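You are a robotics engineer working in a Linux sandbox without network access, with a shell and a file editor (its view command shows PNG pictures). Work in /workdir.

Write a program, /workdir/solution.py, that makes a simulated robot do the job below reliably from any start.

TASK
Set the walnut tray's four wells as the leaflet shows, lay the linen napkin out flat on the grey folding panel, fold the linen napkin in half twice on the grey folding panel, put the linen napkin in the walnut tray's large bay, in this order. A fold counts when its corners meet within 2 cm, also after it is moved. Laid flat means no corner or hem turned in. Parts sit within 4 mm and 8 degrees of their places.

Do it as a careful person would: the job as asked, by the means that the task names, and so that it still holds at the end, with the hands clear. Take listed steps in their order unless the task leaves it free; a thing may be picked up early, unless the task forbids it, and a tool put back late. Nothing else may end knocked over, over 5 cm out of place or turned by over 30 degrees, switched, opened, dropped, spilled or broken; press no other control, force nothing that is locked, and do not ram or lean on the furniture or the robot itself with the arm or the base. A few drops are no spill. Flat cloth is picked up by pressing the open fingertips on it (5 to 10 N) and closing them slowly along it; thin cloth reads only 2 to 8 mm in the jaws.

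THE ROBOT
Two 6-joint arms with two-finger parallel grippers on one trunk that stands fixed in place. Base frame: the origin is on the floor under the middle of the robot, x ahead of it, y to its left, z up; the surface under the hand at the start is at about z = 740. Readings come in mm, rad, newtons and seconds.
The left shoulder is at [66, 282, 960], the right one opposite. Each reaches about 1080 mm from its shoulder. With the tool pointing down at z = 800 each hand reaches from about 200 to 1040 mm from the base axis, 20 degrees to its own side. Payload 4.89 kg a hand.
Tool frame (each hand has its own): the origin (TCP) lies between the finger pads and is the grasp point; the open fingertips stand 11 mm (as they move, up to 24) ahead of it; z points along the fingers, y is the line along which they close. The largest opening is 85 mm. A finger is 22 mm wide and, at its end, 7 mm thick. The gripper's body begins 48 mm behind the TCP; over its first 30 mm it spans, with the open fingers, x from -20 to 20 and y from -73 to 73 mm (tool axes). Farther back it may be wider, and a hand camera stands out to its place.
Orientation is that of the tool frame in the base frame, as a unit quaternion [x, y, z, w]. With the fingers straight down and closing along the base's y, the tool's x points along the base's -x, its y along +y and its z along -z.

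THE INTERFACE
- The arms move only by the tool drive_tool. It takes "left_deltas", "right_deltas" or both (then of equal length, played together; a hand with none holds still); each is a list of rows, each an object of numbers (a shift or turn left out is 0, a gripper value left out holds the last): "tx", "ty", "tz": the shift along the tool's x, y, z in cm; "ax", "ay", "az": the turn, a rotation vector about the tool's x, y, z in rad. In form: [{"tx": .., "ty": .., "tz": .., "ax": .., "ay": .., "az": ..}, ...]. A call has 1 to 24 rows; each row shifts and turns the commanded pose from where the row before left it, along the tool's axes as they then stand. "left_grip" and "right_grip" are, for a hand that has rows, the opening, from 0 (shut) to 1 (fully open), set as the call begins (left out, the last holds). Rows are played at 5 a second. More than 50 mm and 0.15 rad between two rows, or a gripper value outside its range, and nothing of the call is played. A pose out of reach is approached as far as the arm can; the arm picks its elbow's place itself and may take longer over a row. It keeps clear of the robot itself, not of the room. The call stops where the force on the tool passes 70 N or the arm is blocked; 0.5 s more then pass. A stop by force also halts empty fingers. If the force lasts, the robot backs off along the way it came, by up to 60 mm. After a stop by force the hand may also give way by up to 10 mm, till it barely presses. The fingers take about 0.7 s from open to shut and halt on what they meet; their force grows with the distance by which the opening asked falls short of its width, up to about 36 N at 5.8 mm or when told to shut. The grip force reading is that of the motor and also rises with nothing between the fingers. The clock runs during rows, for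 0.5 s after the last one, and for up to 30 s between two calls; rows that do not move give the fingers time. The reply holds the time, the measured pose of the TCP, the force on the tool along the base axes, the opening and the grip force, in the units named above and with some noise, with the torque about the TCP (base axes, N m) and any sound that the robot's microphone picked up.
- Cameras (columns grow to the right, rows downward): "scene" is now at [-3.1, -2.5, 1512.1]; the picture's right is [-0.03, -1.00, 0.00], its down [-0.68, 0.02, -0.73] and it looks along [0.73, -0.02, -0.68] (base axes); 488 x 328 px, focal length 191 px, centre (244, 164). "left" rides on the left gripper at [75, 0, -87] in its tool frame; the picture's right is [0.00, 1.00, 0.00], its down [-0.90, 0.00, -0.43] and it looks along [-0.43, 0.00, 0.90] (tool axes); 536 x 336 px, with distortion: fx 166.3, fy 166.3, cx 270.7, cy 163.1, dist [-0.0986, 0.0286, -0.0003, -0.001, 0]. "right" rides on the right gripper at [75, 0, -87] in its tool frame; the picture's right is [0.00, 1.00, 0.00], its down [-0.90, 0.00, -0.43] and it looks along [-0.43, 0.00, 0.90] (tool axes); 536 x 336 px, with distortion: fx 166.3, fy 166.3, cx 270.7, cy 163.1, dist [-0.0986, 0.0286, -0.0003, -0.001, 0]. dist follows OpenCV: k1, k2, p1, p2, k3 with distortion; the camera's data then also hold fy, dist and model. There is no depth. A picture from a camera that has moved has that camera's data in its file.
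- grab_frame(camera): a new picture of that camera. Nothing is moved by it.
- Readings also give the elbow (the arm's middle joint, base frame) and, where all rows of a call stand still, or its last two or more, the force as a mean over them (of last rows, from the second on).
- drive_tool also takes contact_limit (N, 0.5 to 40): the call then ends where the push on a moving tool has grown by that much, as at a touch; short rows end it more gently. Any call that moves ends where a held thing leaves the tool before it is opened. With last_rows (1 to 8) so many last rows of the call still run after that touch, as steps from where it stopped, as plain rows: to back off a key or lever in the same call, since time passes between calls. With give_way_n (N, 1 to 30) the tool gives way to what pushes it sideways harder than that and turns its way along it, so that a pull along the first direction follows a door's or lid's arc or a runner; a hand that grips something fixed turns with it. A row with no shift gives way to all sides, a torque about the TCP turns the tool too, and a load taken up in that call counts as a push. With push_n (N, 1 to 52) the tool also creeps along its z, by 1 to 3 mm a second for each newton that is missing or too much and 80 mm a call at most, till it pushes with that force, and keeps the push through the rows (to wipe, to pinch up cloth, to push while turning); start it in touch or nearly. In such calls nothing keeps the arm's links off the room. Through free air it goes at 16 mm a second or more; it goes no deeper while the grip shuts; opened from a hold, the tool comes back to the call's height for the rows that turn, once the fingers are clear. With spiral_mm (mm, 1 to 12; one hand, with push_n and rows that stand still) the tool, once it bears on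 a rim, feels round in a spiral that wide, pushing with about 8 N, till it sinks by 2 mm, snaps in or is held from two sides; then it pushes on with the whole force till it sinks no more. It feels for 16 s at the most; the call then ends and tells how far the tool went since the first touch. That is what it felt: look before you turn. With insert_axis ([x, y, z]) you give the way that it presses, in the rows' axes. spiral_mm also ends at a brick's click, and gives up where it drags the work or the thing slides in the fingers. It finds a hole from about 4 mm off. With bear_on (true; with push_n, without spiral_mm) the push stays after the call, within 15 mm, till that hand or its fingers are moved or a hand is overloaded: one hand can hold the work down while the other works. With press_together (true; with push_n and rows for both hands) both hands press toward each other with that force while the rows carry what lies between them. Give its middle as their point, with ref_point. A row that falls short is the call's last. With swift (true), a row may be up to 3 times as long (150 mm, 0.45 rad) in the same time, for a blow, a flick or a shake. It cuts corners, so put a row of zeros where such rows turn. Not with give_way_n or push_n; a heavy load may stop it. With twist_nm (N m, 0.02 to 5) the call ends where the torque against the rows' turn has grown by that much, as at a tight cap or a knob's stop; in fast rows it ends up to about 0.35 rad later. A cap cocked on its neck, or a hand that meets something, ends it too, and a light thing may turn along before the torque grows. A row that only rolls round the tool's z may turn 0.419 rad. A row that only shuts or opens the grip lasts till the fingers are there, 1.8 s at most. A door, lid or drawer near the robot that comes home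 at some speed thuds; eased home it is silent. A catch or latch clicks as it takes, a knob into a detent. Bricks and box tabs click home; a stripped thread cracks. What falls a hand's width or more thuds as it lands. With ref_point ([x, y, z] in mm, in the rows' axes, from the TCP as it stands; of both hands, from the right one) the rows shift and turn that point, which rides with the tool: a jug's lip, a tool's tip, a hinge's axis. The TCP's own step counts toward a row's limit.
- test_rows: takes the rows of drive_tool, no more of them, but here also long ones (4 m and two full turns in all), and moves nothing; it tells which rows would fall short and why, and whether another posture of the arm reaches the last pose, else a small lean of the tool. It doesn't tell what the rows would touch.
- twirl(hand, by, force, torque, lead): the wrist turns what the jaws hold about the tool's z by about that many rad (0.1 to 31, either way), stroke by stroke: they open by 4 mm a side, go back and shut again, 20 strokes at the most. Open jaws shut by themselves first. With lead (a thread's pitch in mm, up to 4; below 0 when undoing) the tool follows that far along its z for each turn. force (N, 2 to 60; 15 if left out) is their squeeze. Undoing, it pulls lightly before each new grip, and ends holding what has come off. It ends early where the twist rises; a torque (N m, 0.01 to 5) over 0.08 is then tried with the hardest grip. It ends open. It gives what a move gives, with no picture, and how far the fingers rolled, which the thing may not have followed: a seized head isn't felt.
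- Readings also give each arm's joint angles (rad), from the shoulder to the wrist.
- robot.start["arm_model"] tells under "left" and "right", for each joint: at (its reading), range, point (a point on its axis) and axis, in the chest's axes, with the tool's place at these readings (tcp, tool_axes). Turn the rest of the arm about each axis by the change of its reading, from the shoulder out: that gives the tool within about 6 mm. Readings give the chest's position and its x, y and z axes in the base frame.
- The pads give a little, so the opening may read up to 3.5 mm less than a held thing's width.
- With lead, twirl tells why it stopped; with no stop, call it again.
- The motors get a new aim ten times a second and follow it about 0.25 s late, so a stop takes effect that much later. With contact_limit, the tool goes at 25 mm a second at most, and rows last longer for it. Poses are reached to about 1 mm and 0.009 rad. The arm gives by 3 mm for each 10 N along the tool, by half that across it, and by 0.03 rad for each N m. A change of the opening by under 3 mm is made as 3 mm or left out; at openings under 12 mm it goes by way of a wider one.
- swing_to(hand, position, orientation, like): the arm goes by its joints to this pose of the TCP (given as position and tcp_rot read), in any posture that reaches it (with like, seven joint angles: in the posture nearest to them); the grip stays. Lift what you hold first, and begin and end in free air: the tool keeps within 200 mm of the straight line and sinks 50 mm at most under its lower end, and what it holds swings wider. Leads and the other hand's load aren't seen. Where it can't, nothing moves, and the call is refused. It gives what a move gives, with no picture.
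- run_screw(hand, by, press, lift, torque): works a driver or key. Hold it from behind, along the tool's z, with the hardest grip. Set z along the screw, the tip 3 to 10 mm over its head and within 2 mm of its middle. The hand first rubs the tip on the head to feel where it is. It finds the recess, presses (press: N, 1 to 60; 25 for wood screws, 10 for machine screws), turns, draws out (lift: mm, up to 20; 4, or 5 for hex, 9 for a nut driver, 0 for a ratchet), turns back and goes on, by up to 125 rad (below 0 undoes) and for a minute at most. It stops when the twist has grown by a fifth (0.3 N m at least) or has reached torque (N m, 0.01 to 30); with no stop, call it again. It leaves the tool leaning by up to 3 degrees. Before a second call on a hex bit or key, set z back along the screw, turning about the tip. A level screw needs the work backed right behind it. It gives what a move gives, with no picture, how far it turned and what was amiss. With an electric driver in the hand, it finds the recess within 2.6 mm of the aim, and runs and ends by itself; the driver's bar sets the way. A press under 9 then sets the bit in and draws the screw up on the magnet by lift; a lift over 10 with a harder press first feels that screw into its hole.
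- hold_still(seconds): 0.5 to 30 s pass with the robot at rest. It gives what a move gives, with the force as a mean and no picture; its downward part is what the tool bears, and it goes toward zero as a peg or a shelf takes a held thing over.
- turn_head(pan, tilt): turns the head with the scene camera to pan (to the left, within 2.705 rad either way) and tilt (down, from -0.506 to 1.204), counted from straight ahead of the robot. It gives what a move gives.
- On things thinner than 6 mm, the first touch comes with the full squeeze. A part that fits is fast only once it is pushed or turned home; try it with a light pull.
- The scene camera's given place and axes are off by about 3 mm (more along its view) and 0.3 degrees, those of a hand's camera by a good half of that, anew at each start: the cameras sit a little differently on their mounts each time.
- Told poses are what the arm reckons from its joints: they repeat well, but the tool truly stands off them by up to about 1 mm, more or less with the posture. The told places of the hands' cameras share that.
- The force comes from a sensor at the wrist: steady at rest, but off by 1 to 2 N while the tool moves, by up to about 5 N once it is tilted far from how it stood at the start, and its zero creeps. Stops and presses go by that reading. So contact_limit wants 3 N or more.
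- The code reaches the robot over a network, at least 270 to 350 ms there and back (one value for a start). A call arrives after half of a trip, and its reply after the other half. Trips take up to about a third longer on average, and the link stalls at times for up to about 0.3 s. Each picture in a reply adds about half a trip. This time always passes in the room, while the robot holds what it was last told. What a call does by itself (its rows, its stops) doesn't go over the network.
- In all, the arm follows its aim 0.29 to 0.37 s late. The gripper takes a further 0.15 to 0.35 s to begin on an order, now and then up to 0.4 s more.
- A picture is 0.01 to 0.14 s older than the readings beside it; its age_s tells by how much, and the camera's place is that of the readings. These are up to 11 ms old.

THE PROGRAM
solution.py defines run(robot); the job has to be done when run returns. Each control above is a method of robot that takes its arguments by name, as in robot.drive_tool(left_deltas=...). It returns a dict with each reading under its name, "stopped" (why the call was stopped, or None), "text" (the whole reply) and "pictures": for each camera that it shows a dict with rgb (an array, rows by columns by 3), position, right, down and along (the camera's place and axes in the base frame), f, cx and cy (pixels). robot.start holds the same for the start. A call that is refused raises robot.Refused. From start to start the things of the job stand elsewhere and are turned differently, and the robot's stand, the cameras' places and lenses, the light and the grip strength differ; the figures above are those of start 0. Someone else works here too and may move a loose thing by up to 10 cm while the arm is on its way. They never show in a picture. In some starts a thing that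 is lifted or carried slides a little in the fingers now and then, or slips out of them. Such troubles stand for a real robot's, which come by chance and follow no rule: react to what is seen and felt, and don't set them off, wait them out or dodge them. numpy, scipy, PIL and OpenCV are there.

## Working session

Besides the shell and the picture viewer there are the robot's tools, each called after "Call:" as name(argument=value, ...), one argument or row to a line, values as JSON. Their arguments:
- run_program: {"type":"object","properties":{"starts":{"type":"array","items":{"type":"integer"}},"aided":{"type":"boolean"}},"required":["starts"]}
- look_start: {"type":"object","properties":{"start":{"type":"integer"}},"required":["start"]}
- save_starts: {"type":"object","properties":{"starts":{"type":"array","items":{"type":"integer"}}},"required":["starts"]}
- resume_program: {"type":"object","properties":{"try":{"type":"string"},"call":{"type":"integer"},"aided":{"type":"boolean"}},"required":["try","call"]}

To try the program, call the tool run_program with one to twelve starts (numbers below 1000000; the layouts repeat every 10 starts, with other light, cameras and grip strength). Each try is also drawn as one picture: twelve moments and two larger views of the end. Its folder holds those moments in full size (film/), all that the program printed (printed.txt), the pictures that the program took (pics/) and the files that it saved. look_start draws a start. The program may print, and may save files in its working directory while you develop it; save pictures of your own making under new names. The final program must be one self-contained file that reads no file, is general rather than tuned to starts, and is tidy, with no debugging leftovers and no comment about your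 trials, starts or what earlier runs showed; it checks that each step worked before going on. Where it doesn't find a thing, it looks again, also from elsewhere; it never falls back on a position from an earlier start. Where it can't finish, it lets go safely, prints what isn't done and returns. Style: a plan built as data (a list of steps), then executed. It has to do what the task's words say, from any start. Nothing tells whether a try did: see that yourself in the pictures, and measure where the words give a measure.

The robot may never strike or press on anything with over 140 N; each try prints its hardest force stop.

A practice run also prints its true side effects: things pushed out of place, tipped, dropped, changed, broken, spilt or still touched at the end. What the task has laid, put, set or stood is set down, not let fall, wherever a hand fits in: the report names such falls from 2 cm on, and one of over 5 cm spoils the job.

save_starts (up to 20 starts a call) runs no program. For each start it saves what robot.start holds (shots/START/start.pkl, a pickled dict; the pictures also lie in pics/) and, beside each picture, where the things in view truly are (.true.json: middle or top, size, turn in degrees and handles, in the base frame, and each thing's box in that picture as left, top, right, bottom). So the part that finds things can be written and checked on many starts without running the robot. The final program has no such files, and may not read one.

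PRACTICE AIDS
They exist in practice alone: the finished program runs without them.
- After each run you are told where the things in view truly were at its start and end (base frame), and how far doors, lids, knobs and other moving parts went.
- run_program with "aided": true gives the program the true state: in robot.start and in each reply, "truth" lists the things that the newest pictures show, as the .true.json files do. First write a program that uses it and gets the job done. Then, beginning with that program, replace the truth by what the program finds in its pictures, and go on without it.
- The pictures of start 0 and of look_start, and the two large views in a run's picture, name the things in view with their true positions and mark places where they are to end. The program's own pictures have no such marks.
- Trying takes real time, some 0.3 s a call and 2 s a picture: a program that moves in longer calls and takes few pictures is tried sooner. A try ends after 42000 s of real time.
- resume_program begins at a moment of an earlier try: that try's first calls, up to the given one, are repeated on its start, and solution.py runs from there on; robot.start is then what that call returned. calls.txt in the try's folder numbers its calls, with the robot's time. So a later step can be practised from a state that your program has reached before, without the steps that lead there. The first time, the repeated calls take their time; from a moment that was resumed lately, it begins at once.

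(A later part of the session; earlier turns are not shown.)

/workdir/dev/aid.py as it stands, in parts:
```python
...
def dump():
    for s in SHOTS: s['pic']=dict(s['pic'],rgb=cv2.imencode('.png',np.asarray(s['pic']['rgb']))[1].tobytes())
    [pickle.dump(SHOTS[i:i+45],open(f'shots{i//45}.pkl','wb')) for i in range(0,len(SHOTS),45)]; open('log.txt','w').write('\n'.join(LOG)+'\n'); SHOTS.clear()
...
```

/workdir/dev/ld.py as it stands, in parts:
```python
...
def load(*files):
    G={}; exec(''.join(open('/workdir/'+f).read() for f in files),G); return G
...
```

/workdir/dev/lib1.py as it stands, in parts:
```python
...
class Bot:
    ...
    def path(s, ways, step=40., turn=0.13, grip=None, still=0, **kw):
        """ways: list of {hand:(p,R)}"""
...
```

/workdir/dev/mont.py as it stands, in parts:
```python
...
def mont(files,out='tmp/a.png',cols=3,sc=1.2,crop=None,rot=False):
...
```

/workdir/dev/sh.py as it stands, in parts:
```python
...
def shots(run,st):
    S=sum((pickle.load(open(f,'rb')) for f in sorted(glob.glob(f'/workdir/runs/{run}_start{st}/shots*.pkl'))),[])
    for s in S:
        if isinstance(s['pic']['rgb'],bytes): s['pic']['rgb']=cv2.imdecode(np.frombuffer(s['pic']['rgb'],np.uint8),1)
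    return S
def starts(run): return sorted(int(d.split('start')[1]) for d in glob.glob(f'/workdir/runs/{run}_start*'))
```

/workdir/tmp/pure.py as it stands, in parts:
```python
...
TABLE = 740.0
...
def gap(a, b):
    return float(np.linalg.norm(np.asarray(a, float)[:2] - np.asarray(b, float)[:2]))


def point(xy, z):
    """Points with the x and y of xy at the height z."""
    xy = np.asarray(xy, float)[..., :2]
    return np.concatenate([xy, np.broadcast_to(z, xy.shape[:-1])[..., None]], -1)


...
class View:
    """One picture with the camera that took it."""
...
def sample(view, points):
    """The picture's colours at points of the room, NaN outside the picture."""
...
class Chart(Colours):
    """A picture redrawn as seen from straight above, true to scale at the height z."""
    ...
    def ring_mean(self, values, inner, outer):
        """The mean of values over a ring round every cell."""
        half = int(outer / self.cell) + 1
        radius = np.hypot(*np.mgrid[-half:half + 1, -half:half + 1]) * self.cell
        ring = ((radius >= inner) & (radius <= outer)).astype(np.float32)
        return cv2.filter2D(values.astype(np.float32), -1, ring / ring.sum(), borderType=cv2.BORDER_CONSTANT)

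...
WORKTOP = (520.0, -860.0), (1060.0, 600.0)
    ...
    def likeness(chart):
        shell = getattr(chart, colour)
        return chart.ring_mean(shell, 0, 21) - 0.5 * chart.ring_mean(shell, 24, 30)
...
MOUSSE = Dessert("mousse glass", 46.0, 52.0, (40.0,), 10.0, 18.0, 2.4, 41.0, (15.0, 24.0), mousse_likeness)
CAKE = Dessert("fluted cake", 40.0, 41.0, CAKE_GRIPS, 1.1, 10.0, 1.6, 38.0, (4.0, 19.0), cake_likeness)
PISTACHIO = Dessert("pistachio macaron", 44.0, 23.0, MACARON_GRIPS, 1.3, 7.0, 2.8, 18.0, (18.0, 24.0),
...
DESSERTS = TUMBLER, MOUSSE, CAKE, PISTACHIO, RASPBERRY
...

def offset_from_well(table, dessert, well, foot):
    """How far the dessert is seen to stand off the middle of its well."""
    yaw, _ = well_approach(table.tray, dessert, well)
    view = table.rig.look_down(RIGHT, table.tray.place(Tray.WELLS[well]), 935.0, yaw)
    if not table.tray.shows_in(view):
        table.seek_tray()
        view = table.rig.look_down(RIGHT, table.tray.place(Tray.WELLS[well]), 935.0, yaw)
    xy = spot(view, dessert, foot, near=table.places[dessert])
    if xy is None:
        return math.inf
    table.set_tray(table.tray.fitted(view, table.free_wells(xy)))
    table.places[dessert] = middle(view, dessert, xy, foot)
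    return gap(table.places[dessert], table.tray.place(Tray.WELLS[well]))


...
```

```bash
cd /workdir && for s in 654 655 656 657 658 659; do echo "--- $s"; sed -n '/== look over the wells$/,$p' runs/037_start$s/log.txt | grep -v "pic#" | grep -v "==\|find_edge\|lies_flat -> True\|CHECK.*True\|lies_in_bay -> True\|hem_over_edge\|look_at_corners" | sed 's/look_at_//g; s/tips.*sides/sides/' | sed -E 's/T\[\[.*\]\] open/open/' | awk '{printf "%s | ", $0} END{print ""}' | sed 's/  */ /g; s/offset_from_well//g'; done
```

```text
--- 654
370  espr -> 2.7 | 373  mous -> 1.4 | 375  flut -> 1.9 | 377  rasp -> 1.2 | 386 near_hem take_near_corners hem [[871,207,29],[905,474,-44]] | 386 open 0.48 top 42 d[132,275,150,273,307,310] | 405 near_hem take_near_corners hem [[792,-18,35],[823,277,-49]] | 405 open 0.66 top 25 d[172,306,177,261,255,393] | 422 pinch -> True (1.4 43.6 2.2 13.2) | 454 panel lay_out sides [297,312,290,300] blunt [2,7,13,6] skew 14.8 | 454 open 0.96 top 11 d[303,310,299,302,436,422] | 474 panel lay_out sides [304,306,300,298] blunt [3,2,5,7] skew 17.2 | 474 open 0.96 top 8 d[308,309,306,302,441,426] | 496 panel lay_out sides [305,309,304,306] blunt [2,3,5,6] skew 4.0 | 496 open 0.99 top 8 d[309,313,311,309,441,438] | 513 pinch -> True (2.2 16.5 2.5 14.0) | 538 panel fold_once sides [310,153,314,151] blunt [1,6,3,3] skew 6.3 | 538 open 0.51 top 11 d[310,6,312,10,315,307] | 566 open 0.50 top 11 d[310,6,313,9,315,308] | 578 scoop -> True (2.2 2.2) | 578 open 0.51 top 9 d[311,4,311,9,313,309] | 584 far_corner -> (785.0 -156.4) (2.2 2.2) | 584 open 0.30 top 101 d[139,6,143,10,140,141] | 603 pack fold_again sides [149,159,149,153] blunt [1,4,3,4] skew 2.1 | 603 open 0.26 top 19 d[5,4,8,8,5,8] | 633 open 0.26 top 18 d[7,3,10,9,7,11] | 643 scoop -> True (85.3 2.9) | 643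 open 0.26 top 18 d[5,3,4,8,4,5] | 671 put_in_bay w sides [153,154,156,158] blunt [2,5,2,4] skew 5.7 | 671 open 0.26 top 25 d[7,1,8,7,7,8] | 675  espr -> 2.7 | 677  mous -> 1.5 | 679  flut -> 1.7 | 681  rasp -> 1.2 | 
--- 655
415  espr -> 2.0 | 419  mous -> 1.8 | 421  flut -> 2.0 | 423  rasp -> 0.1 | 430 near_hem take_near_corners hem [[892,69,39],[877,350,-38]] | 430 open 0.49 top 41 d[127,286,159,277,312,318] | 448 near_hem take_near_corners hem [[799,-127,51],[812,181,-45]] | 448 open 0.76 top 29 d[307,312,168,304,366,399] | 462 pinch -> True (2.0 19.5 2.0 20.2) | 495 panel lay_out sides [295,313,290,303] blunt [2,13,13,5] skew 17.6 | 495 open 0.96 top 13 d[297,308,297,307,436,419] | 514 panel lay_out sides [304,307,300,304] blunt [4,5,3,5] skew 20.3 | 514 open 0.97 top 10 d[305,311,305,307,442,426] | 537 panel lay_out sides [302,311,304,306] blunt [4,6,5,7] skew 3.7 | 537 open 0.99 top 10 d[304,314,311,309,437,438] | 555 pinch -> True (4.0 1.8 3.6 2.9) | 578 panel fold_once sides [309,154,315,149] blunt [2,5,2,3] skew 2.1 | 578 open 0.50 top 12 d[308,2,311,10,309,310] | 605 open 0.50 top 11 d[309,2,312,10,309,312] | 618 scoop -> True (2.0 2.0) | 618 open 0.50 top 13 d[311,4,311,10,308,314] | 624 far_corner -> (782.0 -157.1) (2.0 2.0) | 624 open 0.29 top 100 d[135,2,143,10,135,142] | 642 pack fold_again sides [148,159,149,155] blunt [4,3,2,2] skew -0.6 | 642 open 0.25 top 19 d[8,3,6,6,6,7] | 675 open 0.26 top 17 d[7,5,11,9,6,12] | 686 scoop -> True (85.2 3.2) | 686 open 0.26 top 17 d[6,4,4,6,3,4] | 717 put_in_bay w sides [159,149,158,150] blunt [2,2,6,6] skew -1.1 | 717 open 0.26 top 23 d[7,5,7,4,7,6] | 721  espr -> 2.2 | 725  mous -> 2.1 | 727  flut -> 1.6 | 729  rasp -> 0.1 | 
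--- 656
358  espr -> 1.5 | 360  mous -> 0.6 | 362  flut -> 1.2 | 365  rasp -> 1.3 | 373 near_hem take_near_corners hem [[896,56,28],[934,328,-47]] | 373 open 0.47 top 47 d[130,284,154,275,310,317] | 392 near_hem take_near_corners hem [[795,-120,44],[824,178,-50]] | 392 open 0.72 top 28 d[212,310,187,230,250,399] | 405 pinch -> True (1.7 40.0 2.1 39.8) | 437 panel lay_out sides [295,314,289,299] blunt [4,14,8,4] skew 16.9 | 437 open 0.95 top 14 d[299,308,295,304,434,419] | 456 panel lay_out sides [306,299,301,298] blunt [3,6,10,6] skew 15.7 | 456 open 0.95 top 9 d[312,301,307,304,439,427] | 480 panel lay_out sides [304,308,307,305] blunt [1,7,4,5] skew 6.1 | 480 open 0.98 top 10 d[310,309,312,310,439,438] | 498 pinch -> True (2.1 11.0 2.3 12.0) | 521 panel fold_once sides [311,154,311,150] blunt [2,4,4,3] skew 3.3 | 521 open 0.50 top 14 d[312,6,311,8,313,310] | 547 open 0.50 top 13 d[312,6,312,8,313,311] | 558 scoop -> True (2.1 2.1) | 558 open 0.50 top 13 d[314,4,310,8,311,313] | 564 far_corner -> (785.4 -152.0) (2.1 2.1) | 564 open 0.30 top 102 d[140,2,143,9,141,143] | 582 pack fold_again sides [149,159,150,155] blunt [3,3,2,2] skew 0.6 | 582 open 0.25 top 17 d[8,3,8,8,9,8] | 614 open 0.27 top 16 d[7,4,11,7,10,9] | 625 scoop -> True (84.8 2.7) | 625 open 0.27 top 16 d[5,3,3,7,6,6] | 653 put_in_bay w sides [151,159,149,157] blunt [5,2,4,4] skew 3.3 | 653 open 0.26 top 22 d[7,5,10,5,10,7] | 657  espr -> 1.5 | 659  mous -> 0.8 | 661  flut -> 0.9 | 663  rasp -> 1.2 | 
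--- 657
490  espr -> 0.4 | 492  mous -> 0.9 | 494  flut -> 0.7 | 496  rasp -> 0.2 | 504 near_hem take_near_corners hem [[864,34,22],[948,289,-50]] | 504 open 0.48 top 43 d[116,275,146,266,297,304] | 521 near_hem take_near_corners hem [[795,-123,39],[845,180,-53]] | 521 open 0.69 top 29 d[174,314,186,264,260,402] | 534 pinch -> True (2.0 21.5 2.0 20.5) | 566 panel lay_out sides [292,314,291,300] blunt [7,12,12,5] skew 16.8 | 566 open 0.96 top 13 d[301,310,300,307,441,421] | 586 panel lay_out sides [302,308,297,300] blunt [5,2,4,5] skew 14.9 | 586 open 0.97 top 6 d[310,311,306,307,445,428] | 610 panel lay_out sides [304,311,305,303] blunt [3,3,4,7] skew 5.0 | 610 open 1.00 top 6 d[311,316,313,312,446,440] | 627 pinch -> True (2.4 6.0 3.2 5.7) | 650 panel fold_once sides [308,155,315,153] blunt [1,3,2,2] skew 0.1 | 650 open 0.51 top 11 d[312,3,312,8,315,309] | 669 STOP stopped in row 3 (left hand): the held thing left the tool; the commanded pose is now the | 678 open 0.50 top 10 d[312,3,313,7,315,310] | 689 scoop -> True (2.0 2.0) | 689 open 0.50 top 13 d[314,1,311,7,313,312] | 696 far_corner -> (778.4 -161.0) (2.0 2.0) | 696 open 0.30 top 102 d[142,2,142,7,143,141] | 714 pack fold_again sides [148,159,154,151] blunt [2,3,2,5] skew 1.5 | 714 open 0.26 top 15 d[9,1,8,7,9,8] | 745 open 0.26 top 16 d[13,2,16,8,15,14] | 756 scoop -> True (85.2 3.6) | 756 open 0.26 top 16 d[13,2,17,5,13,17] | 784 put_in_bay w sides [153,161,155,153] blunt [3,3,4,7] skew 4.9 | 784 open 0.26 top 24 d[7,3,10,9,8,9] | 787  espr -> 0.3 | 789  mous -> 1.7 | 791  flut -> 0.8 | 793  rasp -> 0.4 | 
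--- 658
464  espr -> 0.8 | 466  mous -> 1.4 | 468  flut -> 2.4 | 470  rasp -> 0.6 | 477 near_hem take_near_corners hem [[834,276,11],[964,511,-61]] | 477 open 0.48 top 44 d[127,277,150,274,308,308] | 495 near_hem take_near_corners hem [[782,35,23],[844,314,-50]] | 495 open 0.64 top 23 d[194,293,178,294,310,381] | 510 near_hem take_near_corners hem [[785,-38,28],[826,253,-47]] | 510 open 0.64 top 24 d[197,302,171,293,308,387] | 522 pinch -> True (2.0 25.8 2.0 26.4) | 553 panel lay_out sides [295,314,292,301] blunt [3,10,14,7] skew 15.3 | 553 open 0.96 top 14 d[298,308,298,307,436,421] | 572 panel lay_out sides [305,302,300,303] blunt [3,4,4,5] skew 13.4 | 572 open 0.96 top 9 d[310,303,310,306,440,429] | 593 panel lay_out sides [304,309,307,307] blunt [3,4,2,6] skew 9.0 | 593 open 0.99 top 9 d[309,309,314,310,441,438] | 613 panel lay_out sides [305,310,308,306] blunt [3,5,0,6] skew 3.3 | 613 open 0.98 top 9 d[309,310,314,310,438,441] | 629 pinch -> True (2.3 4.4 2.3 3.7) | 653 panel fold_once sides [309,155,313,150] blunt [2,4,1,4] skew 3.5 | 653 open 0.50 top 13 d[311,6,314,6,313,312] | 681 open 0.50 top 12 d[311,6,314,6,313,312] | 693 scoop -> True (2.0 2.0) | 693 open 0.50 top 11 d[314,5,312,6,311,315] | 699 far_corner -> (780.3 -158.1) (2.0 2.0) | 699 open 0.29 top 102 d[139,3,142,6,139,142] | 717 pack fold_again sides [151,158,149,153] blunt [2,2,2,2] skew 0.0 | 717 open 0.26 top 16 d[8,3,8,5,9,8] | 746 open 0.26 top 16 d[7,4,16,9,10,15] | 757 scoop -> True (84.8 3.2) | 757 open 0.26 top 16 d[3,3,3,5,4,4] | 783 put_in_bay w sides [149,156,152,157] blunt [2,4,4,3] skew 2.6 | 783 open 0.26 top 22 d[8,5,11,4,10,9] | 787  espr -> 1.0 | 789  mous -> 1.4 | 792  flut -> 2.5 | 793  rasp -> 0.2 | 
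--- 659
354  espr -> 1.3 | 356  mous -> 0.8 | 358  flut -> 0.5 | 360  rasp -> 0.4 | 368 near_hem take_near_corners hem [[900,244,21],[967,510,-52]] | 368 open 0.43 top 43 d[129,269,143,277,303,306] | 386 near_hem take_near_corners hem [[794,25,40],[833,324,-49]] | 386 open 0.72 top 30 d[255,309,182,303,349,397] | 399 pinch -> True (1.6 43.6 2.0 43.5) | 432 panel lay_out sides [296,311,289,303] blunt [3,10,11,4] skew 14.9 | 432 open 0.95 top 13 d[297,308,297,304,434,419] | 451 panel lay_out sides [306,305,298,302] blunt [3,3,6,4] skew 15.8 | 451 open 0.96 top 10 d[307,308,303,304,438,426] | 474 panel lay_out sides [306,309,305,308] blunt [3,5,4,5] skew 4.3 | 474 open 0.99 top 10 d[307,311,311,309,438,438] | 490 pinch -> True (2.8 9.3 2.0 43.8) | 515 panel fold_once sides [313,151,316,152] blunt [3,6,3,3] skew 5.9 | 515 open 0.52 top 12 d[308,5,312,11,312,308] | 543 open 0.50 top 11 d[308,4,312,11,312,308] | 568 open 0.50 top 11 d[308,5,312,11,313,307] | 579 scoop -> True (2.0 2.0) | 579 open 0.50 top 11 d[310,2,310,11,311,309] | 586 far_corner -> (779.9 -159.7) (2.0 2.0) | 586 open 0.30 top 101 d[133,4,141,11,135,139] | 603 pack fold_again sides [149,160,152,152] blunt [1,3,3,6] skew 2.3 | 603 open 0.26 top 18 d[6,2,9,10,6,9] | 633 open 0.27 top 17 d[7,1,14,14,7,14] | 644 scoop -> True (85.2 2.8) | 644 open 0.27 top 17 d[5,1,3,8,5,4] | 672 put_in_bay w sides [154,153,153,160] blunt [4,8,2,3] skew 5.3 | 672 open 0.26 top 26 d[6,3,9,8,7,7] | 676  espr -> 1.5 | 679  mous -> 1.0 | 681  flut -> 0.4 | 683  rasp -> 0.2 | 
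```

```bash
cd /workdir && for s in 650 651 652 654 655 656 657 658 659; do echo "--- $s"; sed -n '1,/== look over the wells$/p' runs/037_start$s/log.txt | grep -v "pic#" | grep  "None\|STOP\|False$\|carry False\|offset\|find_tray\|set_down" | grep -v "sight.*False)" | sed 's/offset_from_well/off/; s/stopped in row//' | cut -c1-75 | awk '{printf "%s | ", $0} END{print ""}' | sed 's/  */ /g'; done
```

```text
--- 650
9 find_tray -> (813.4 -427.9 91.8) | 47 set_down -> 0.4 | 80 set_down -> 0.2 | 82 off espr -> 0.6 | 108 set_down -> -2.0 | 141 set_down -> 0.0 | 142 off mous -> 1.2 | 158 STOP 1 (left hand): the held thing left the tool; the commanded pos | 170 set_down -> 0.0 | 191 STOP 1 (right hand): the held thing left the tool; the commanded po | 196 STOP 1 (right hand): the held thing left the tool; the commanded po | 211 set_down -> 0.1 | 213 off flut -> 0.8 | 240 set_down -> 0.2 | 275 set_down -> -0.1 | 276 off pist -> 1.2 | 324 set_down -> 0.2 | 378 set_down -> 0.0 | 380 off rasp -> 0.3 | 
--- 651
8 find_tray -> (844.7 -442.3 -47.9) | 42 find_tray -> (845.6 -485.6 -72.1) | 71 set_down -> -0.0 | 103 set_down -> -0.7 | 105 off espr -> 0.4 | 130 set_down -> -2.0 | 157 set_down -> -0.2 | 158 off mous -> 0.7 | 193 set_down -> 0.3 | 195 off flut -> 0.8 | 245 set_down -> 0.3 | 247 off pist -> 1.3 | 275 set_down -> -0.4 | 325 set_down -> 1.2 | 327 off rasp -> 0.7 | 
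--- 652
8 find_tray -> (864.7 -447.5 146.9) | 40 find_tray -> (865.8 -491.0 170.7) | 72 set_down -> -0.2 | 106 set_down -> 0.0 | 110 off espr -> 1.5 | 140 set_down -> 0.1 | 142 off mous -> 0.9 | 181 set_down -> -0.1 | 183 off flut -> 1.3 | 226 set_down -> -0.5 | 228 off pist -> 2.0 | 260 set_down -> 0.7 | 304 set_down -> 0.9 | 306 off rasp -> 1.5 | 
--- 654
8 find_tray -> (830.3 -427.7 102.6) | 47 set_down -> -0.7 | 84 set_down -> -1.4 | 86 off espr -> 2.5 | 120 set_down -> -0.6 | 122 off mous -> 0.7 | 161 set_down -> 0.2 | 183 STOP 1 (right hand): the held thing left the tool; the commanded po | 200 set_down -> -0.3 | 201 off flut -> 1.3 | 261 set_down -> 0.8 | 262 off pist -> 2.1 | 325 set_down -> -0.0 | 365 set_down -> 0.3 | 368 off rasp -> 1.1 | 
--- 655
8 find_tray -> (810.8 -617.0 164.5) | 47 set_down -> 0.3 | 83 set_down -> -0.4 | 86 off espr -> 2.0 | 118 set_down -> 0.0 | 119 off mous -> 1.8 | 159 set_down -> 0.5 | 177 STOP 1 (right hand): the held thing left the tool; the commanded po | 199 STOP 6 (right hand): the held thing left the tool; the commanded po | 202 set_down -> 0.8 | 204 off flut -> 1.9 | 216 STOP 1 (right hand): the held thing left the tool; the commanded po | 234 set_down -> 0.5 | 262 set_down -> 0.0 | 264 off flut -> 1.0 | 311 set_down -> 0.4 | 361 set_down -> 0.3 | 362 off pist -> 2.6 | 409 set_down -> 0.4 | 411 off rasp -> 0.5 | 
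--- 656
18 find_tray -> (845.2 -435.2 -94.7) | 47 find_tray -> (848.3 -466.7 -91.7) | 83 set_down -> 0.0 | 85 off espr -> 1.3 | 116 set_down -> -0.3 | 117 off mous -> 1.2 | 165 set_down -> 0.3 | 192 STOP 1 (right hand): the held thing left the tool; the commanded po | 210 set_down -> 0.9 | 211 off flut -> 1.0 | 246 set_down -> 1.1 | 248 off pist -> 0.7 | 299 set_down -> 0.4 | 353 set_down -> 0.8 | 355 off rasp -> 1.2 | 
--- 657
8 find_tray -> (810.5 -435.3 -40.5) | 39 find_tray -> (808.4 -481.3 -64.1) | 73 set_down -> 0.3 | 108 set_down -> 0.2 | 110 off espr -> 0.5 | 140 set_down -> 0.9 | 168 set_down -> -0.1 | 170 off mous -> 0.7 | 208 set_down -> 1.3 | 210 off flut -> 2.1 | 245 set_down -> 0.4 | 278 set_down -> 0.6 | 280 off flut -> 0.9 | 311 set_down -> 0.8 | 366 set_down -> 0.4 | 367 off pist -> 0.8 | 421 set_down -> 0.1 | 485 set_down -> 0.5 | 487 off rasp -> 0.4 | 
--- 658
8 find_tray -> (816.9 -459.4 108.4) | 44 set_down -> -0.1 | 76 set_down -> 0.3 | 78 off espr -> 0.7 | 110 set_down -> 0.2 | 112 off mous -> 0.3 | 141 set_down -> 0.5 | 152 pick_up right flut -> None (85.2 0.0 60.1 0.0) | 185 set_down -> 0.3 | 186 off flut -> 1.2 | 228 set_down -> 0.2 | 281 set_down -> 1.2 | 282 off pist -> 2.9 | 329 set_down -> 0.7 | 383 set_down -> 0.3 | 385 off pist -> 1.4 | 417 set_down -> 1.1 | 460 set_down -> 0.3 | 462 off rasp -> 0.5 | 
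--- 659
11 find_tray -> (839.9 -484.9 112.7) | 45 set_down -> 17.2 | 80 set_down -> 0.4 | 83 off espr -> 1.4 | 110 set_down -> -0.4 | 144 set_down -> 0.0 | 146 off mous -> 1.4 | 176 set_down -> 1.2 | 214 set_down -> 0.2 | 216 off flut -> 1.4 | 245 set_down -> 0.3 | 294 set_down -> 0.2 | 295 off pist -> 0.7 | 349 set_down -> 1.0 | 350 off rasp -> 0.3 | 
```

```bash
cd /workdir && sed -n '1,/== set the mousse/p' runs/037_start659/log.txt | cut -c1-200; grep -n "" runs/037_start659/calls.txt | sed -n 18,34p | cut -c1-260; cat dev/aid.py dev/wrap.py | head -120
```

```text
0 == look over the table
6    pic#0 left overviews
9    pic#1 right overviews
11    pic#2 right overviews
11 find_tray -> (839.9 -484.9 112.7)
15    pic#3 right survey
21    pic#4 right survey
21 mount_error -> (-1.9 1.8 -2.6)
21 == make room on the panel
21 tray_aside -> (841.7 -483.3 112.5)
21 == set the espresso tumbler in well 1
26    pic#5 left sight
26 sight left espr -> ((660.4 380.1) 743.6 False)
28    pic#6 left pick_up
36 pick_up left espr -> (left espr 43.8 0.0 0.0) (58.4 33.4 85.2 0.1)
41 carry True 55.2 22.1
45 set_down -> 17.2
53    pic#7 right sight
53 sight right espr -> ((737.5 -34.8) 740.0 False)
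55    pic#8 right pick_up
63 pick_up right espr -> (right espr 46.0 -67.5 20) (85.2 0.1 55.2 19.2)
68 carry True 55.2 18.8
68    pic#9 right to_well
71 carry True 55.2 18.2
80 set_down -> 0.4
83    pic#10 right offset_from_well
83 offset_from_well espr -> 1.4
83 == set the mousse glass in well 2
18:18 34.8 s drive_tool
19:19 36.0 s drive_tool
20:20 40.8 s drive_tool
21:21 42.0 s drive_tool
22:22 43.9 s drive_tool
23:23 45.3 s drive_tool
24:24 46.5 s drive_tool
25:25 49.7 s drive_tool
26:26 52.7 s drive_tool
27:27 53.0 s grab_frame
28:28 55.0 s drive_tool
29:29 55.4 s grab_frame
30:30 58.3 s drive_tool
31:31 60.1 s drive_tool
32:32 61.7 s drive_tool
33:33 62.9 s drive_tool
34:34 68.5 s drive_tool


# ---------------------------------------------------------------- dev helpers
import pickle,sys,traceback
SHOTS=[]; TRUTH={}; LOG=[]
def _take(T):
    T=T.get('things') if isinstance(T,dict) else T
    for t in T or []: TRUTH[t['name']]=t
def _picture(self,camera):
    r=self.robot.grab_frame(camera=camera); _take(r.get('truth'))
    f=sys._getframe(1); names=[]
    while f and len(names)<4: names.append(f.f_code.co_name); f=f.f_back
    tag=[n for n in names if n not in('view','look_down','<genexpr>','<listcomp>','<dictcomp>','w')][0]
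    SHOTS.append(dict(tag=tag,t=self.readings['clock'],cam=camera,pic=r['pictures'][camera],truth=dict(TRUTH),pose=tuple(self.pose(camera)) if camera!='scene' else None,err=self.mount_error.get(camera)))
    log(f'   pic#{len(SHOTS)-1}',camera,tag)
    return r['pictures'][camera]
Rig.picture=_picture
def fmt(x):
    if isinstance(x,Dessert): return x.name[:4]
    if isinstance(x,(float,np.floating)): return f'{x:.1f}'
    if isinstance(x,(tuple,list,np.ndarray)): return '('+' '.join(fmt(y) for y in x)+')' if len(x)<9 else '..'
    if isinstance(x,dict): return '{'+' '.join(f'{k}:{fmt(v)}' for k,v in x.items())+'}'
    return str(x) if isinstance(x,(str,int,bool,np.bool_,np.integer,type(None))) else ''
RIG=[]
def log(*a): LOG.append((f"{RIG[0].readings['clock']:.0f} " if RIG else '')+' '.join(fmt(x) for x in a))
_init=Rig.__init__
def _i(self,robot): _init(self,robot); RIG[:]=[self]; _take(robot.start.get('truth'))
Rig.__init__=_i
_play=Rig._play
def _p(self,rows,grip,how):
    s=_play(self,rows,grip,how)
    if s and not('contact_limit' in how and 'left the tool' not in s and 'block' not in s): log('   STOP',s[:90])
    return s
Rig._play=_p
def traced(*names):
    G=globals()
    for n in names:
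        def mk(f,n):
            def w(*a,**k):
                r=f(*a,**k); rd=RIG[0].readings
                log(n,*[x for x in a if isinstance(x,(str,Dessert))],'->',r,*([(rd['left_opening'],rd['left_gripper_force'],rd['right_opening'],rd['right_gripper_force'])] if n in('pick_up','pinch') else []))
                return r
            return w
        if n in G: G[n]=mk(G[n],n)
def dump():
    for s in SHOTS: s['pic']=dict(s['pic'],rgb=cv2.imencode('.png',np.asarray(s['pic']['rgb']))[1].tobytes())
    [pickle.dump(SHOTS[i:i+45],open(f'shots{i//45}.pkl','wb')) for i in range(0,len(SHOTS),45)]; open('log.txt','w').write('\n'.join(LOG)+'\n'); SHOTS.clear()
def layout():
    return {92:0,-48:1,147:2,-165:3,103:4,164:5,-95:6,-41:7,109:8,113:9}[int(round(TRUTH['walnut tray']['yaw']))]
def top(v,x0,x1,y0,y1,z=740,res=1.):
    X,Y=np.meshgrid(np.arange(x1,x0,-res),np.arange(y1,y0,-res),indexing='ij')
    uv=v.pixels(np.stack([X,Y,X*0+z],-1)).astype(np.float32)
    return cv2.remap(v.rgb,uv[...,0],uv[...,1],cv2.INTER_CUBIC).clip(0,255).astype(np.uint8)

traced('sight','pick_up','set_down','offset_from_well','tray_aside','best_rim_hold','mount_error','find_tray','pinch')
_ts=Tray.shows_in
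def _t(self,view):
    r=_ts(self,view)
    if not r: log('tray_stands False')
    return r
Tray.shows_in=_t
_carry=carry
def carry(table,held,*a,**k):
    r=_carry(table,held,*a,**k); log('carry',r is not None,table.rig.opening(held.hand),table.rig.squeeze(held.hand)); return r
_run=run
def run(robot):
    try: _run(robot)
    except Exception: print(traceback.format_exc()[-500:])
    finally: dump()
```

```bash
cd /workdir && python3 dev/tv.py 037 651:panel:2 655:panel:2 652:panel:2 656:panel:2 658:panel:3 659:panel:2 -c 3 -s 1.2 --half 175; for s in 650 651 652 654 655 656 657 658 659; do sed -n '/== lay the/,/== fold/p' runs/037_start$s/log.txt | grep "T\[" | tail -1; done
```

```text
498       T[[940,-232,744],[629,-229,741],[628,83,741],[942,78,741]] open 1.00 top 6 d[311,312,314,310,443,438]
450       T[[932,-308,752],[628,-305,741],[631,9,741],[943,1,741]] open 0.98 top 12 d[304,314,312,309,437,439]
427       T[[938,-310,747],[629,-308,741],[627,1,746],[943,1,741]] open 0.99 top 9 d[309,309,316,311,440,441]
496       T[[938,-235,748],[629,-233,741],[630,80,741],[941,74,741]] open 0.99 top 8 d[309,313,311,309,441,438]
537       T[[933,-310,750],[629,-308,741],[631,6,741],[942,-1,741]] open 0.99 top 10 d[304,314,311,309,437,438]
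480       T[[936,-309,745],[626,-305,741],[628,4,747],[940,1,741]] open 0.98 top 10 d[310,309,312,310,439,438]
610       T[[940,-292,741],[629,-288,741],[630,28,741],[943,20,741]] open 1.00 top 6 d[311,316,313,312,446,440]
613       T[[941,-231,747],[632,-231,741],[631,79,746],[945,79,741]] open 0.98 top 9 d[309,310,314,310,438,441]
474       T[[933,-233,750],[626,-230,741],[628,81,741],[939,76,741]] open 0.99 top 10 d[307,311,311,309,438,438]
```

View /workdir/tmp/a.png

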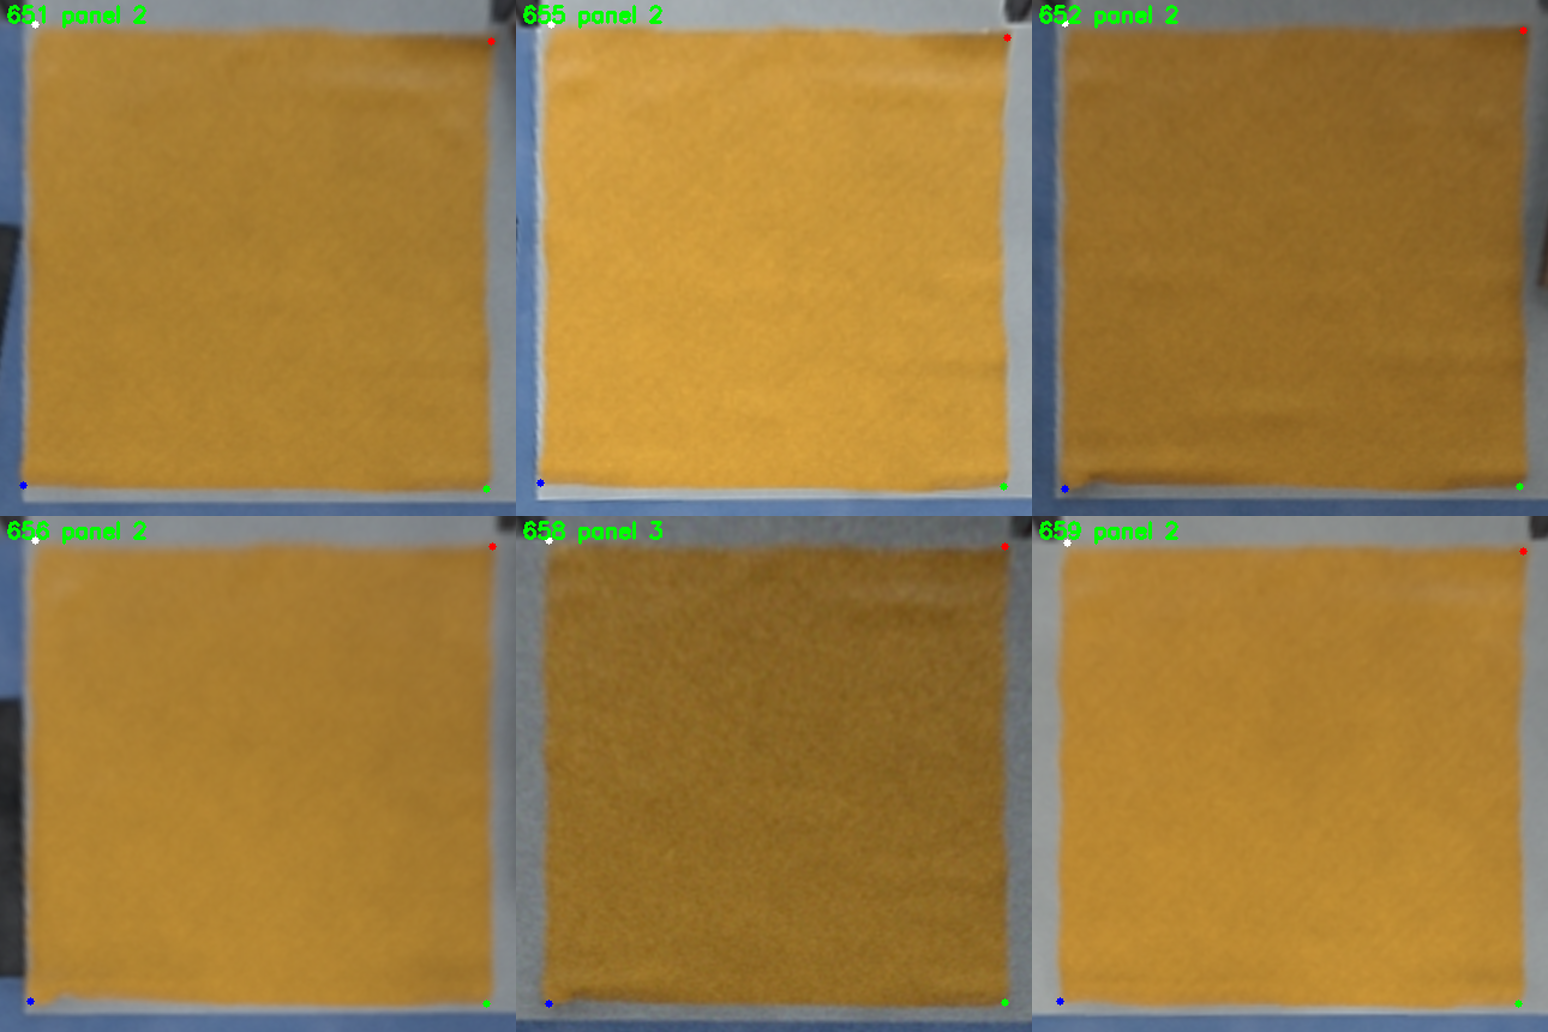

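```bash
cd /workdir && cat > dev/t42.py <<'E'
import sys; sys.path[:0]=['/workdir/tmp','/workdir/dev']
import pure; from pure import *; from sh import *
from multiprocessing import Pool
def job(a):
    run,st=a; out=[]
    for i,s in enumerate(shots(run,st)):
        if s['tag'] not in('sight','pick_up','offset_from_well','overviews'): continue
        v=View(s['pic'],s['pose'][1]@s['err'])
        for d in DESSERTS:
            t=[t for k,t in s['truth'].items() if k.startswith(d.name[:5])]
            if not t: continue
            c=np.array(t[0]['centre']); foot=c[2]-d.height/2
            ref=s['pose'][0] if s['tag']=='pick_up' else v.origin
            if s['tag']!='overviews' and gap(c,ref)>25: continue
            box=WORKTOP if s['tag']=='overviews' else (c[:2]-190,c[:2]+190)
            ch=Chart(v,*box,(TABLE+2.5 if s['tag'] in('overviews','sight') else foot)+d.face,2. if s['tag']=='overviews' else 1.5)
            L=d.likeness(ch)*(ch.ring_mean(ch.seen,0,24)>.9); away=np.linalg.norm(ch.xy-c[:2],axis=-1)
            far=(away>15)&((away<150) if s['tag']!='overviews' else True)
            k=np.unravel_index(np.argmax(L*far),L.shape)
            out.append((run,st,i,s['tag'],d.name[:4],float(L[away<10].max(initial=0)),float(L[k]),ch.xy[k].round().tolist(),round(gap(c,v.origin))))
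    return out
if __name__=='__main__':
    R=sum(Pool(4).map(job,[(r,s) for r in sys.argv[1:] for s in starts(r)]),[])
    pickle.dump(R,open('/workdir/tmp/t42.pkl','wb'))
    for tag in('overviews','sight','pick_up','offset_from_well'):
        for d in DESSERTS:
            Q=[r for r in R if r[3]==tag and r[4]==d.name[:4]]; T=[r[5] for r in Q if r[8]<330]
            print(tag,d.name[:4],len(Q),'true pct0/5/50',np.percentile(T,[0,5,50]).round(2),'n<.5',sum(t<.5 for t in T),'false>.5',sum(r[6]>.5 for r in Q),'max',round(max(r[6] for r in Q),2))
E
nproc; time python3 dev/t42.py 036 037
```

```text
2
overviews espr 88 true pct0/5/50 [0.96 0.97 1.  ] n<.5 0 false>.5 0 max 0.26
overviews mous 88 true pct0/5/50 [1.01 1.02 1.16] n<.5 0 false>.5 0 max 0.44
overviews flut 88 true pct0/5/50 [0.66 0.74 1.  ] n<.5 0 false>.5 9 max 0.79
overviews pist 88 true pct0/5/50 [0.42 0.79 0.9 ] n<.5 1 false>.5 45 max 0.85
overviews rasp 88 true pct0/5/50 [0.32 0.44 0.91] n<.5 2 false>.5 31 max 0.88
sight espr 34 true pct0/5/50 [1. 1. 1.] n<.5 0 false>.5 0 max 0.24
sight mous 30 true pct0/5/50 [0.99 1.14 1.2 ] n<.5 0 false>.5 0 max 0.18
sight flut 54 true pct0/5/50 [0.95 0.98 1.  ] n<.5 0 false>.5 0 max 0.44
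sight pist 32 true pct0/5/50 [0.85 0.98 1.  ] n<.5 0 false>.5 12 max 0.62
sight rasp 33 true pct0/5/50 [0.96 0.97 1.  ] n<.5 0 false>.5 13 max 0.56
pick_up espr 34 true pct0/5/50 [0.99 1.   1.  ] n<.5 0 false>.5 0 max 0.32
pick_up mous 30 true pct0/5/50 [0.65 0.93 1.16] n<.5 0 false>.5 0 max 0.21
pick_up flut 52 true pct0/5/50 [0.39 0.49 0.77] n<.5 3 false>.5 14 max 1.0
pick_up pist 32 true pct0/5/50 [0.91 0.95 0.99] n<.5 0 false>.5 32 max 0.73
pick_up rasp 31 true pct0/5/50 [0.9  0.95 0.98] n<.5 0 false>.5 30 max 0.68
offset_from_well espr 37 true pct0/5/50 [1. 1. 1.] n<.5 0 false>.5 0 max 0.29
offset_from_well mous 37 true pct0/5/50 [1.18 1.18 1.2 ] n<.5 0 false>.5 0 max 0.38
offset_from_well flut 40 true pct0/5/50 [0.93 0.94 0.99] n<.5 0 false>.5 0 max 0.18
offset_from_well pist 56 true pct0/5/50 [0. 0. 0.] n<.5 36 false>.5 0 max 0.5
offset_from_well rasp 36 true pct0/5/50 [0.73 0.9  1.  ] n<.5 0 false>.5 2 max 0.51
real	0m26.569s
user	0m50.079s
sys	0m2.176s
```

```bash
cd /workdir && cat > dev/t43.py <<'E'
import sys; sys.path[:0]=['/workdir/tmp','/workdir/dev']
from pure import *; from sh import *; from mont import mont
R=[r for r in pickle.load(open('/workdir/tmp/t42.pkl','rb')) if r[4]=='flut']
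cache={}; F={True:[],False:[]}; ims=[]
for r in R:
    if r[:2] not in cache: cache={r[:2]:shots(*r[:2])}
    s=cache[r[:2]][r[2]]; v=View(s['pic'],s['pose'][1]@s['err']); c=np.array(s['truth']['fluted cake']['centre'])
    z=(TABLE+2.5 if r[3] in('overviews','sight') else c[2]-20.5)+38
    for true,xy,ok in((True,c[:2],r[5]>.35),(False,np.array(r[7]),r[6]>.3 and gap(r[7],c)>30)):
        if not ok: continue
        ch=Chart(v,xy-45,xy+45,z,1.5); L=CAKE.likeness(ch); L[np.linalg.norm(ch.xy-xy,axis=-1)>10]=-1; k=np.unravel_index(np.argmax(L),L.shape)
        f=[L[k],ch.ring_mean(ch.red,13,18)[k],ch.ring_mean(ch.linen,11,17)[k],ch.ring_mean((ch.red>.15)&~ch.linen,11,17)[k],ch.ring_mean((ch.red>.15)&~ch.linen,13,18)[k],ch.ring_mean(ch.linen,0,11)[k],ch.ring_mean(ch.red+ch.blue*.7,12,17)[k]]
        F[true].append(f)
        if (not true and r[6]>.42 and (r[1]!=653 or r[2]<23)) or (true and r[5]<.6):
            im=np.ascontiguousarray(np.nan_to_num(sample(v,point(ch.xy,z))).clip(0,255).astype(np.uint8)[::-1,::-1,::-1]); im=cv2.resize(im,(180,180)); cv2.putText(im,f'{true} {r[3][:4]} {L[k]:.2f}',(2,14),0,.5,(0,255,0),1); ims.append(im)
for t in F: print(t,len(F[t])); print(np.percentile(F[t],[0,5,50,95,100],axis=0).round(2))
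mont(ims,'/workdir/tmp/a.png',8,1.)
E
python3 dev/t43.py
```

```text
True 179
[[0.38 0.23 0.   0.66 0.65 0.02 0.1 ]
 [0.68 0.26 0.   0.75 0.72 0.15 0.13]
 [0.99 0.34 0.07 0.86 0.83 0.75 0.18]
 [1.   0.48 0.2  0.99 1.   0.88 0.22]
 [1.   0.5  0.28 1.   1.   0.93 0.24]]
False 41
[[ 0.29  0.17  0.    0.11  0.07  0.   -0.08]
 [ 0.29  0.18  0.42  0.12  0.13  0.51 -0.06]
 [ 0.39  0.21  0.68  0.18  0.2   0.99 -0.01]
 [ 1.    0.26  0.77  0.45  0.42  1.    0.02]
 [ 1.    0.32  0.83  1.    1.    1.    0.13]]
```

View /workdir/tmp/a.png

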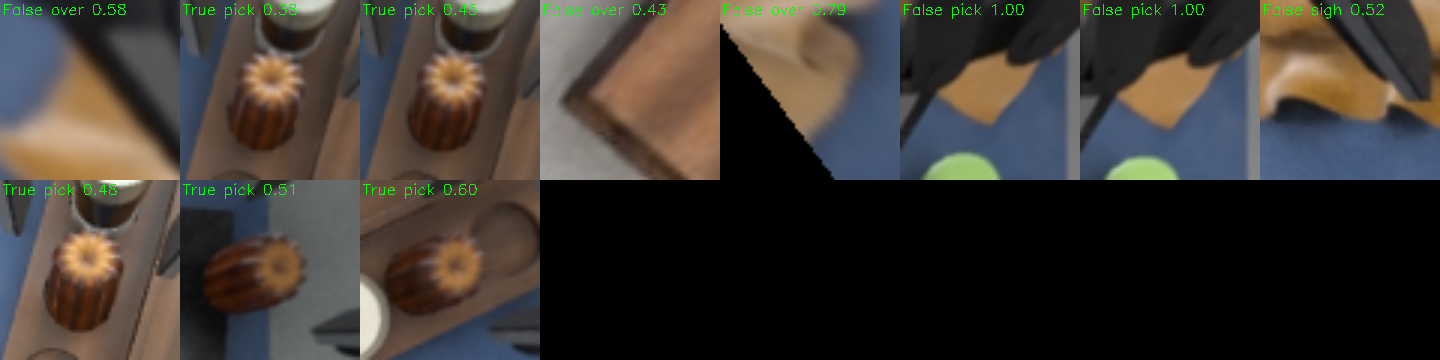

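```bash
cd /workdir && cat > dev/t44.py <<'E'
import sys; sys.path[:0]=['/workdir/tmp','/workdir/dev']
import numpy as np; from sh import *
for run in sys.argv[1:]:
  for st in starts(run):
    try: S=shots(run,st)
    except Exception as e: print(run,st,e); continue
    last={}
    for i,s in enumerate(S):
        for k,t in s['truth'].items():
            if 'napkin' in k or 'slate' in k or 'centre' not in t: continue
            c=np.array(t['centre'])
            if k in last and np.linalg.norm(c-last[k][0])>8:
                p=last[k][1]
                own=(p['tag'] in('pick_up','to_well') and s['tag']!='pick_up' and np.linalg.norm(p['pose'][0][:2]-last[k][0][:2])<40 and s['t']-p['t']>7) or (p['tag']=='make_room')
                if not own: print(run,st,k[:8],p['tag'],round(p['t']),'->',s['tag'],round(s['t']),np.round(last[k][0]),np.round(c-last[k][0]))
            last[k]=(c,s)
E
python3 dev/t44.py 019 020 021 036 037 2>&1 | head -70; sed -n 1,16p runs/037_start656/log.txt
```

```text
019 55 walnut t to_well 173 -> offset_from_well 182 [ 811. -616.  748.] [-19. -53.   0.]
019 55 espresso to_well 173 -> offset_from_well 182 [ 933. -528.  775.] [-17. -55.   0.]
019 56 fluted c sight 115 -> pick_up 117 [645. 261. 760.] [-11.  68.   0.]
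019 58 mousse g offset_from_well 154 -> sight 158 [599.  54. 766.] [ 62. -52.   0.]
019 58 mousse g sight 158 -> sight 160 [661.   2. 766.] [ 11. -10.   0.]
019 59 mousse g sight 141 -> pick_up 144 [743. -40. 766.] [-24.  75.   0.]
020 58 pistachi run 344 -> run 350 [692. 348. 756.] [  2508.   4802. -60745.]
021 60 raspberr run 177 -> run 242 [764. 431. 751.] [  3436.   4669. -60740.]
021 62 raspberr run 181 -> run 253 [762. 287. 751.] [  3438.   4713. -60740.]
021 63 pistachi run 76 -> run 132 [800. 197. 756.] [  2400.   4903. -60745.]
021 63 raspberr run 138 -> run 211 [770. 423. 751.] [  3430.   4677. -60740.]
021 64 raspberr run 185 -> run 264 [724. 409. 751.] [  3476.   4691. -60740.]
036 641 raspberr sight 364 -> pick_up 367 [702. 174. 756.] [ 50. -69.   0.]
036 645 leaflet look_at_near_hem 512 -> look_at_panel 559 [1123. -398.  873.] [-64. -14.   0.]
036 647 fluted c pick_up 48 -> sight 74 [757.  32. 765.] [  3. -29.  -5.]
037 658 fluted c sight 150 -> pick_up 152 [739. -38. 760.] [-77. -17.   0.]
0 == look over the table
3    pic#0 left overviews
6    pic#1 right overviews
10    pic#2 left overviews
13    pic#3 right overviews
18    pic#4 right overviews
18 find_tray -> (845.2 -435.2 -94.7)
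23    pic#5 right survey
29    pic#6 right survey
29 mount_error -> (-1.7 1.3 -0.9)
29 == make room on the panel
29 tray_aside -> (847.7 -465.7 -92.1)
29 best_rim_hold -> ((-123.0 -25) 90 0)
34    pic#7 right make_room
47    pic#8 right overviews
47 find_tray -> (848.3 -466.7 -91.7)
```

```bash
cd /workdir && sed -n 1,32p runs/036_start647/log.txt | cut -c1-150; python3 - <<'E'
import sys; sys.path[:0]=['/workdir/tmp','/workdir/dev']
import numpy as np; from sh import *
S=shots('036',647)
for s in S[:14]:
    print(s['tag'],round(s['t']),{k[:4]:np.round(t['centre']).astype(int).tolist() for k,t in s['truth'].items() if k[:4] in('espr','flut','mous','pist')})
E
python3 dev/tv.py 036 647:sight:0 647:pick_up:0 647:sight:1,2 --raw -c 2 -s 1.3
```

```text
0 == look over the table
3    pic#0 left overviews
6    pic#1 right overviews
8    pic#2 right overviews
8 find_tray -> (808.6 -435.2 -40.8)
12    pic#3 right survey
18    pic#4 right survey
18 mount_error -> (-1.1 0.5 -3.6)
18 == make room on the panel
18 tray_aside -> (810.1 -479.6 -65.6)
18 best_rim_hold -> ((25 149.0) 0 0)
23    pic#5 right make_room
23 tray_stands True 1.0 0.34
41    pic#6 right overviews
41 find_tray -> (809.3 -482.1 -64.5)
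44    pic#7 right look_at_wells
44 == espresso tumbler into the first well
46    pic#8 left sight
46 sight left espr -> ((855.4 275.4) 741.4 True)
48    pic#9 left pick_up
56 pick_up left espr -> (left espr 43.9 0.0 0.0) (55.3 17.1 85.1 0.1)
61 carry True 55.7 17.7
65 set_down -> 23.2
74    pic#10 right sight
74 sight right espr -> ((681.3 -70.2) 740.0 False)
76    pic#11 right pick_up
84 pick_up right espr -> (right espr 43.3 -64.5 0) (84.7 0.1 54.7 17.2)
88 carry True 54.7 16.7
88    pic#12 right to_well
88 tray_stands True 1.6 0.35
91 carry True 54.7 17.0
100 set_down -> 0.4
overviews 3 {'espr': [857, 275, 768], 'mous': [633, 32, 769], 'flut': [757, 32, 765], 'pist': [604, 108, 754]}
overviews 6 {'espr': [857, 275, 768], 'mous': [633, 32, 769], 'flut': [757, 32, 765], 'pist': [604, 108, 754]}
overviews 8 {'espr': [857, 275, 768], 'mous': [633, 32, 769], 'flut': [757, 32, 765], 'pist': [604, 108, 754]}
survey 12 {'espr': [857, 275, 768], 'mous': [633, 32, 769], 'flut': [757, 32, 765], 'pist': [604, 108, 754]}
survey 18 {'espr': [857, 275, 768], 'mous': [633, 32, 769], 'flut': [757, 32, 765], 'pist': [604, 108, 754]}
make_room 23 {'espr': [857, 275, 768], 'mous': [633, 32, 769], 'flut': [757, 32, 765], 'pist': [604, 108, 754]}
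overviews 41 {'espr': [857, 275, 768], 'mous': [633, 32, 769], 'flut': [757, 32, 765], 'pist': [604, 108, 754]}
look_at_wells 44 {'espr': [857, 275, 768], 'mous': [633, 32, 769], 'flut': [757, 32, 765], 'pist': [604, 108, 754]}
sight 46 {'espr': [857, 275, 768], 'mous': [633, 32, 769], 'flut': [757, 32, 765], 'pist': [604, 108, 754]}
pick_up 48 {'espr': [857, 275, 768], 'mous': [633, 32, 769], 'flut': [757, 32, 765], 'pist': [604, 108, 754]}
sight 74 {'espr': [681, -70, 768], 'mous': [633, 32, 769], 'flut': [760, 3, 760], 'pist': [604, 108, 754]}
pick_up 76 {'espr': [681, -70, 768], 'mous': [633, 32, 769], 'flut': [760, 3, 760], 'pist': [604, 108, 754]}
to_well 88 {'espr': [727, -417, 795], 'mous': [633, 32, 769], 'flut': [760, 3, 760], 'pist': [604, 108, 754]}
offset_from_well 102 {'espr': [663, -447, 775], 'mous': [633, 32, 769], 'flut': [760, 3, 760], 'pist': [604, 108, 754]}
```

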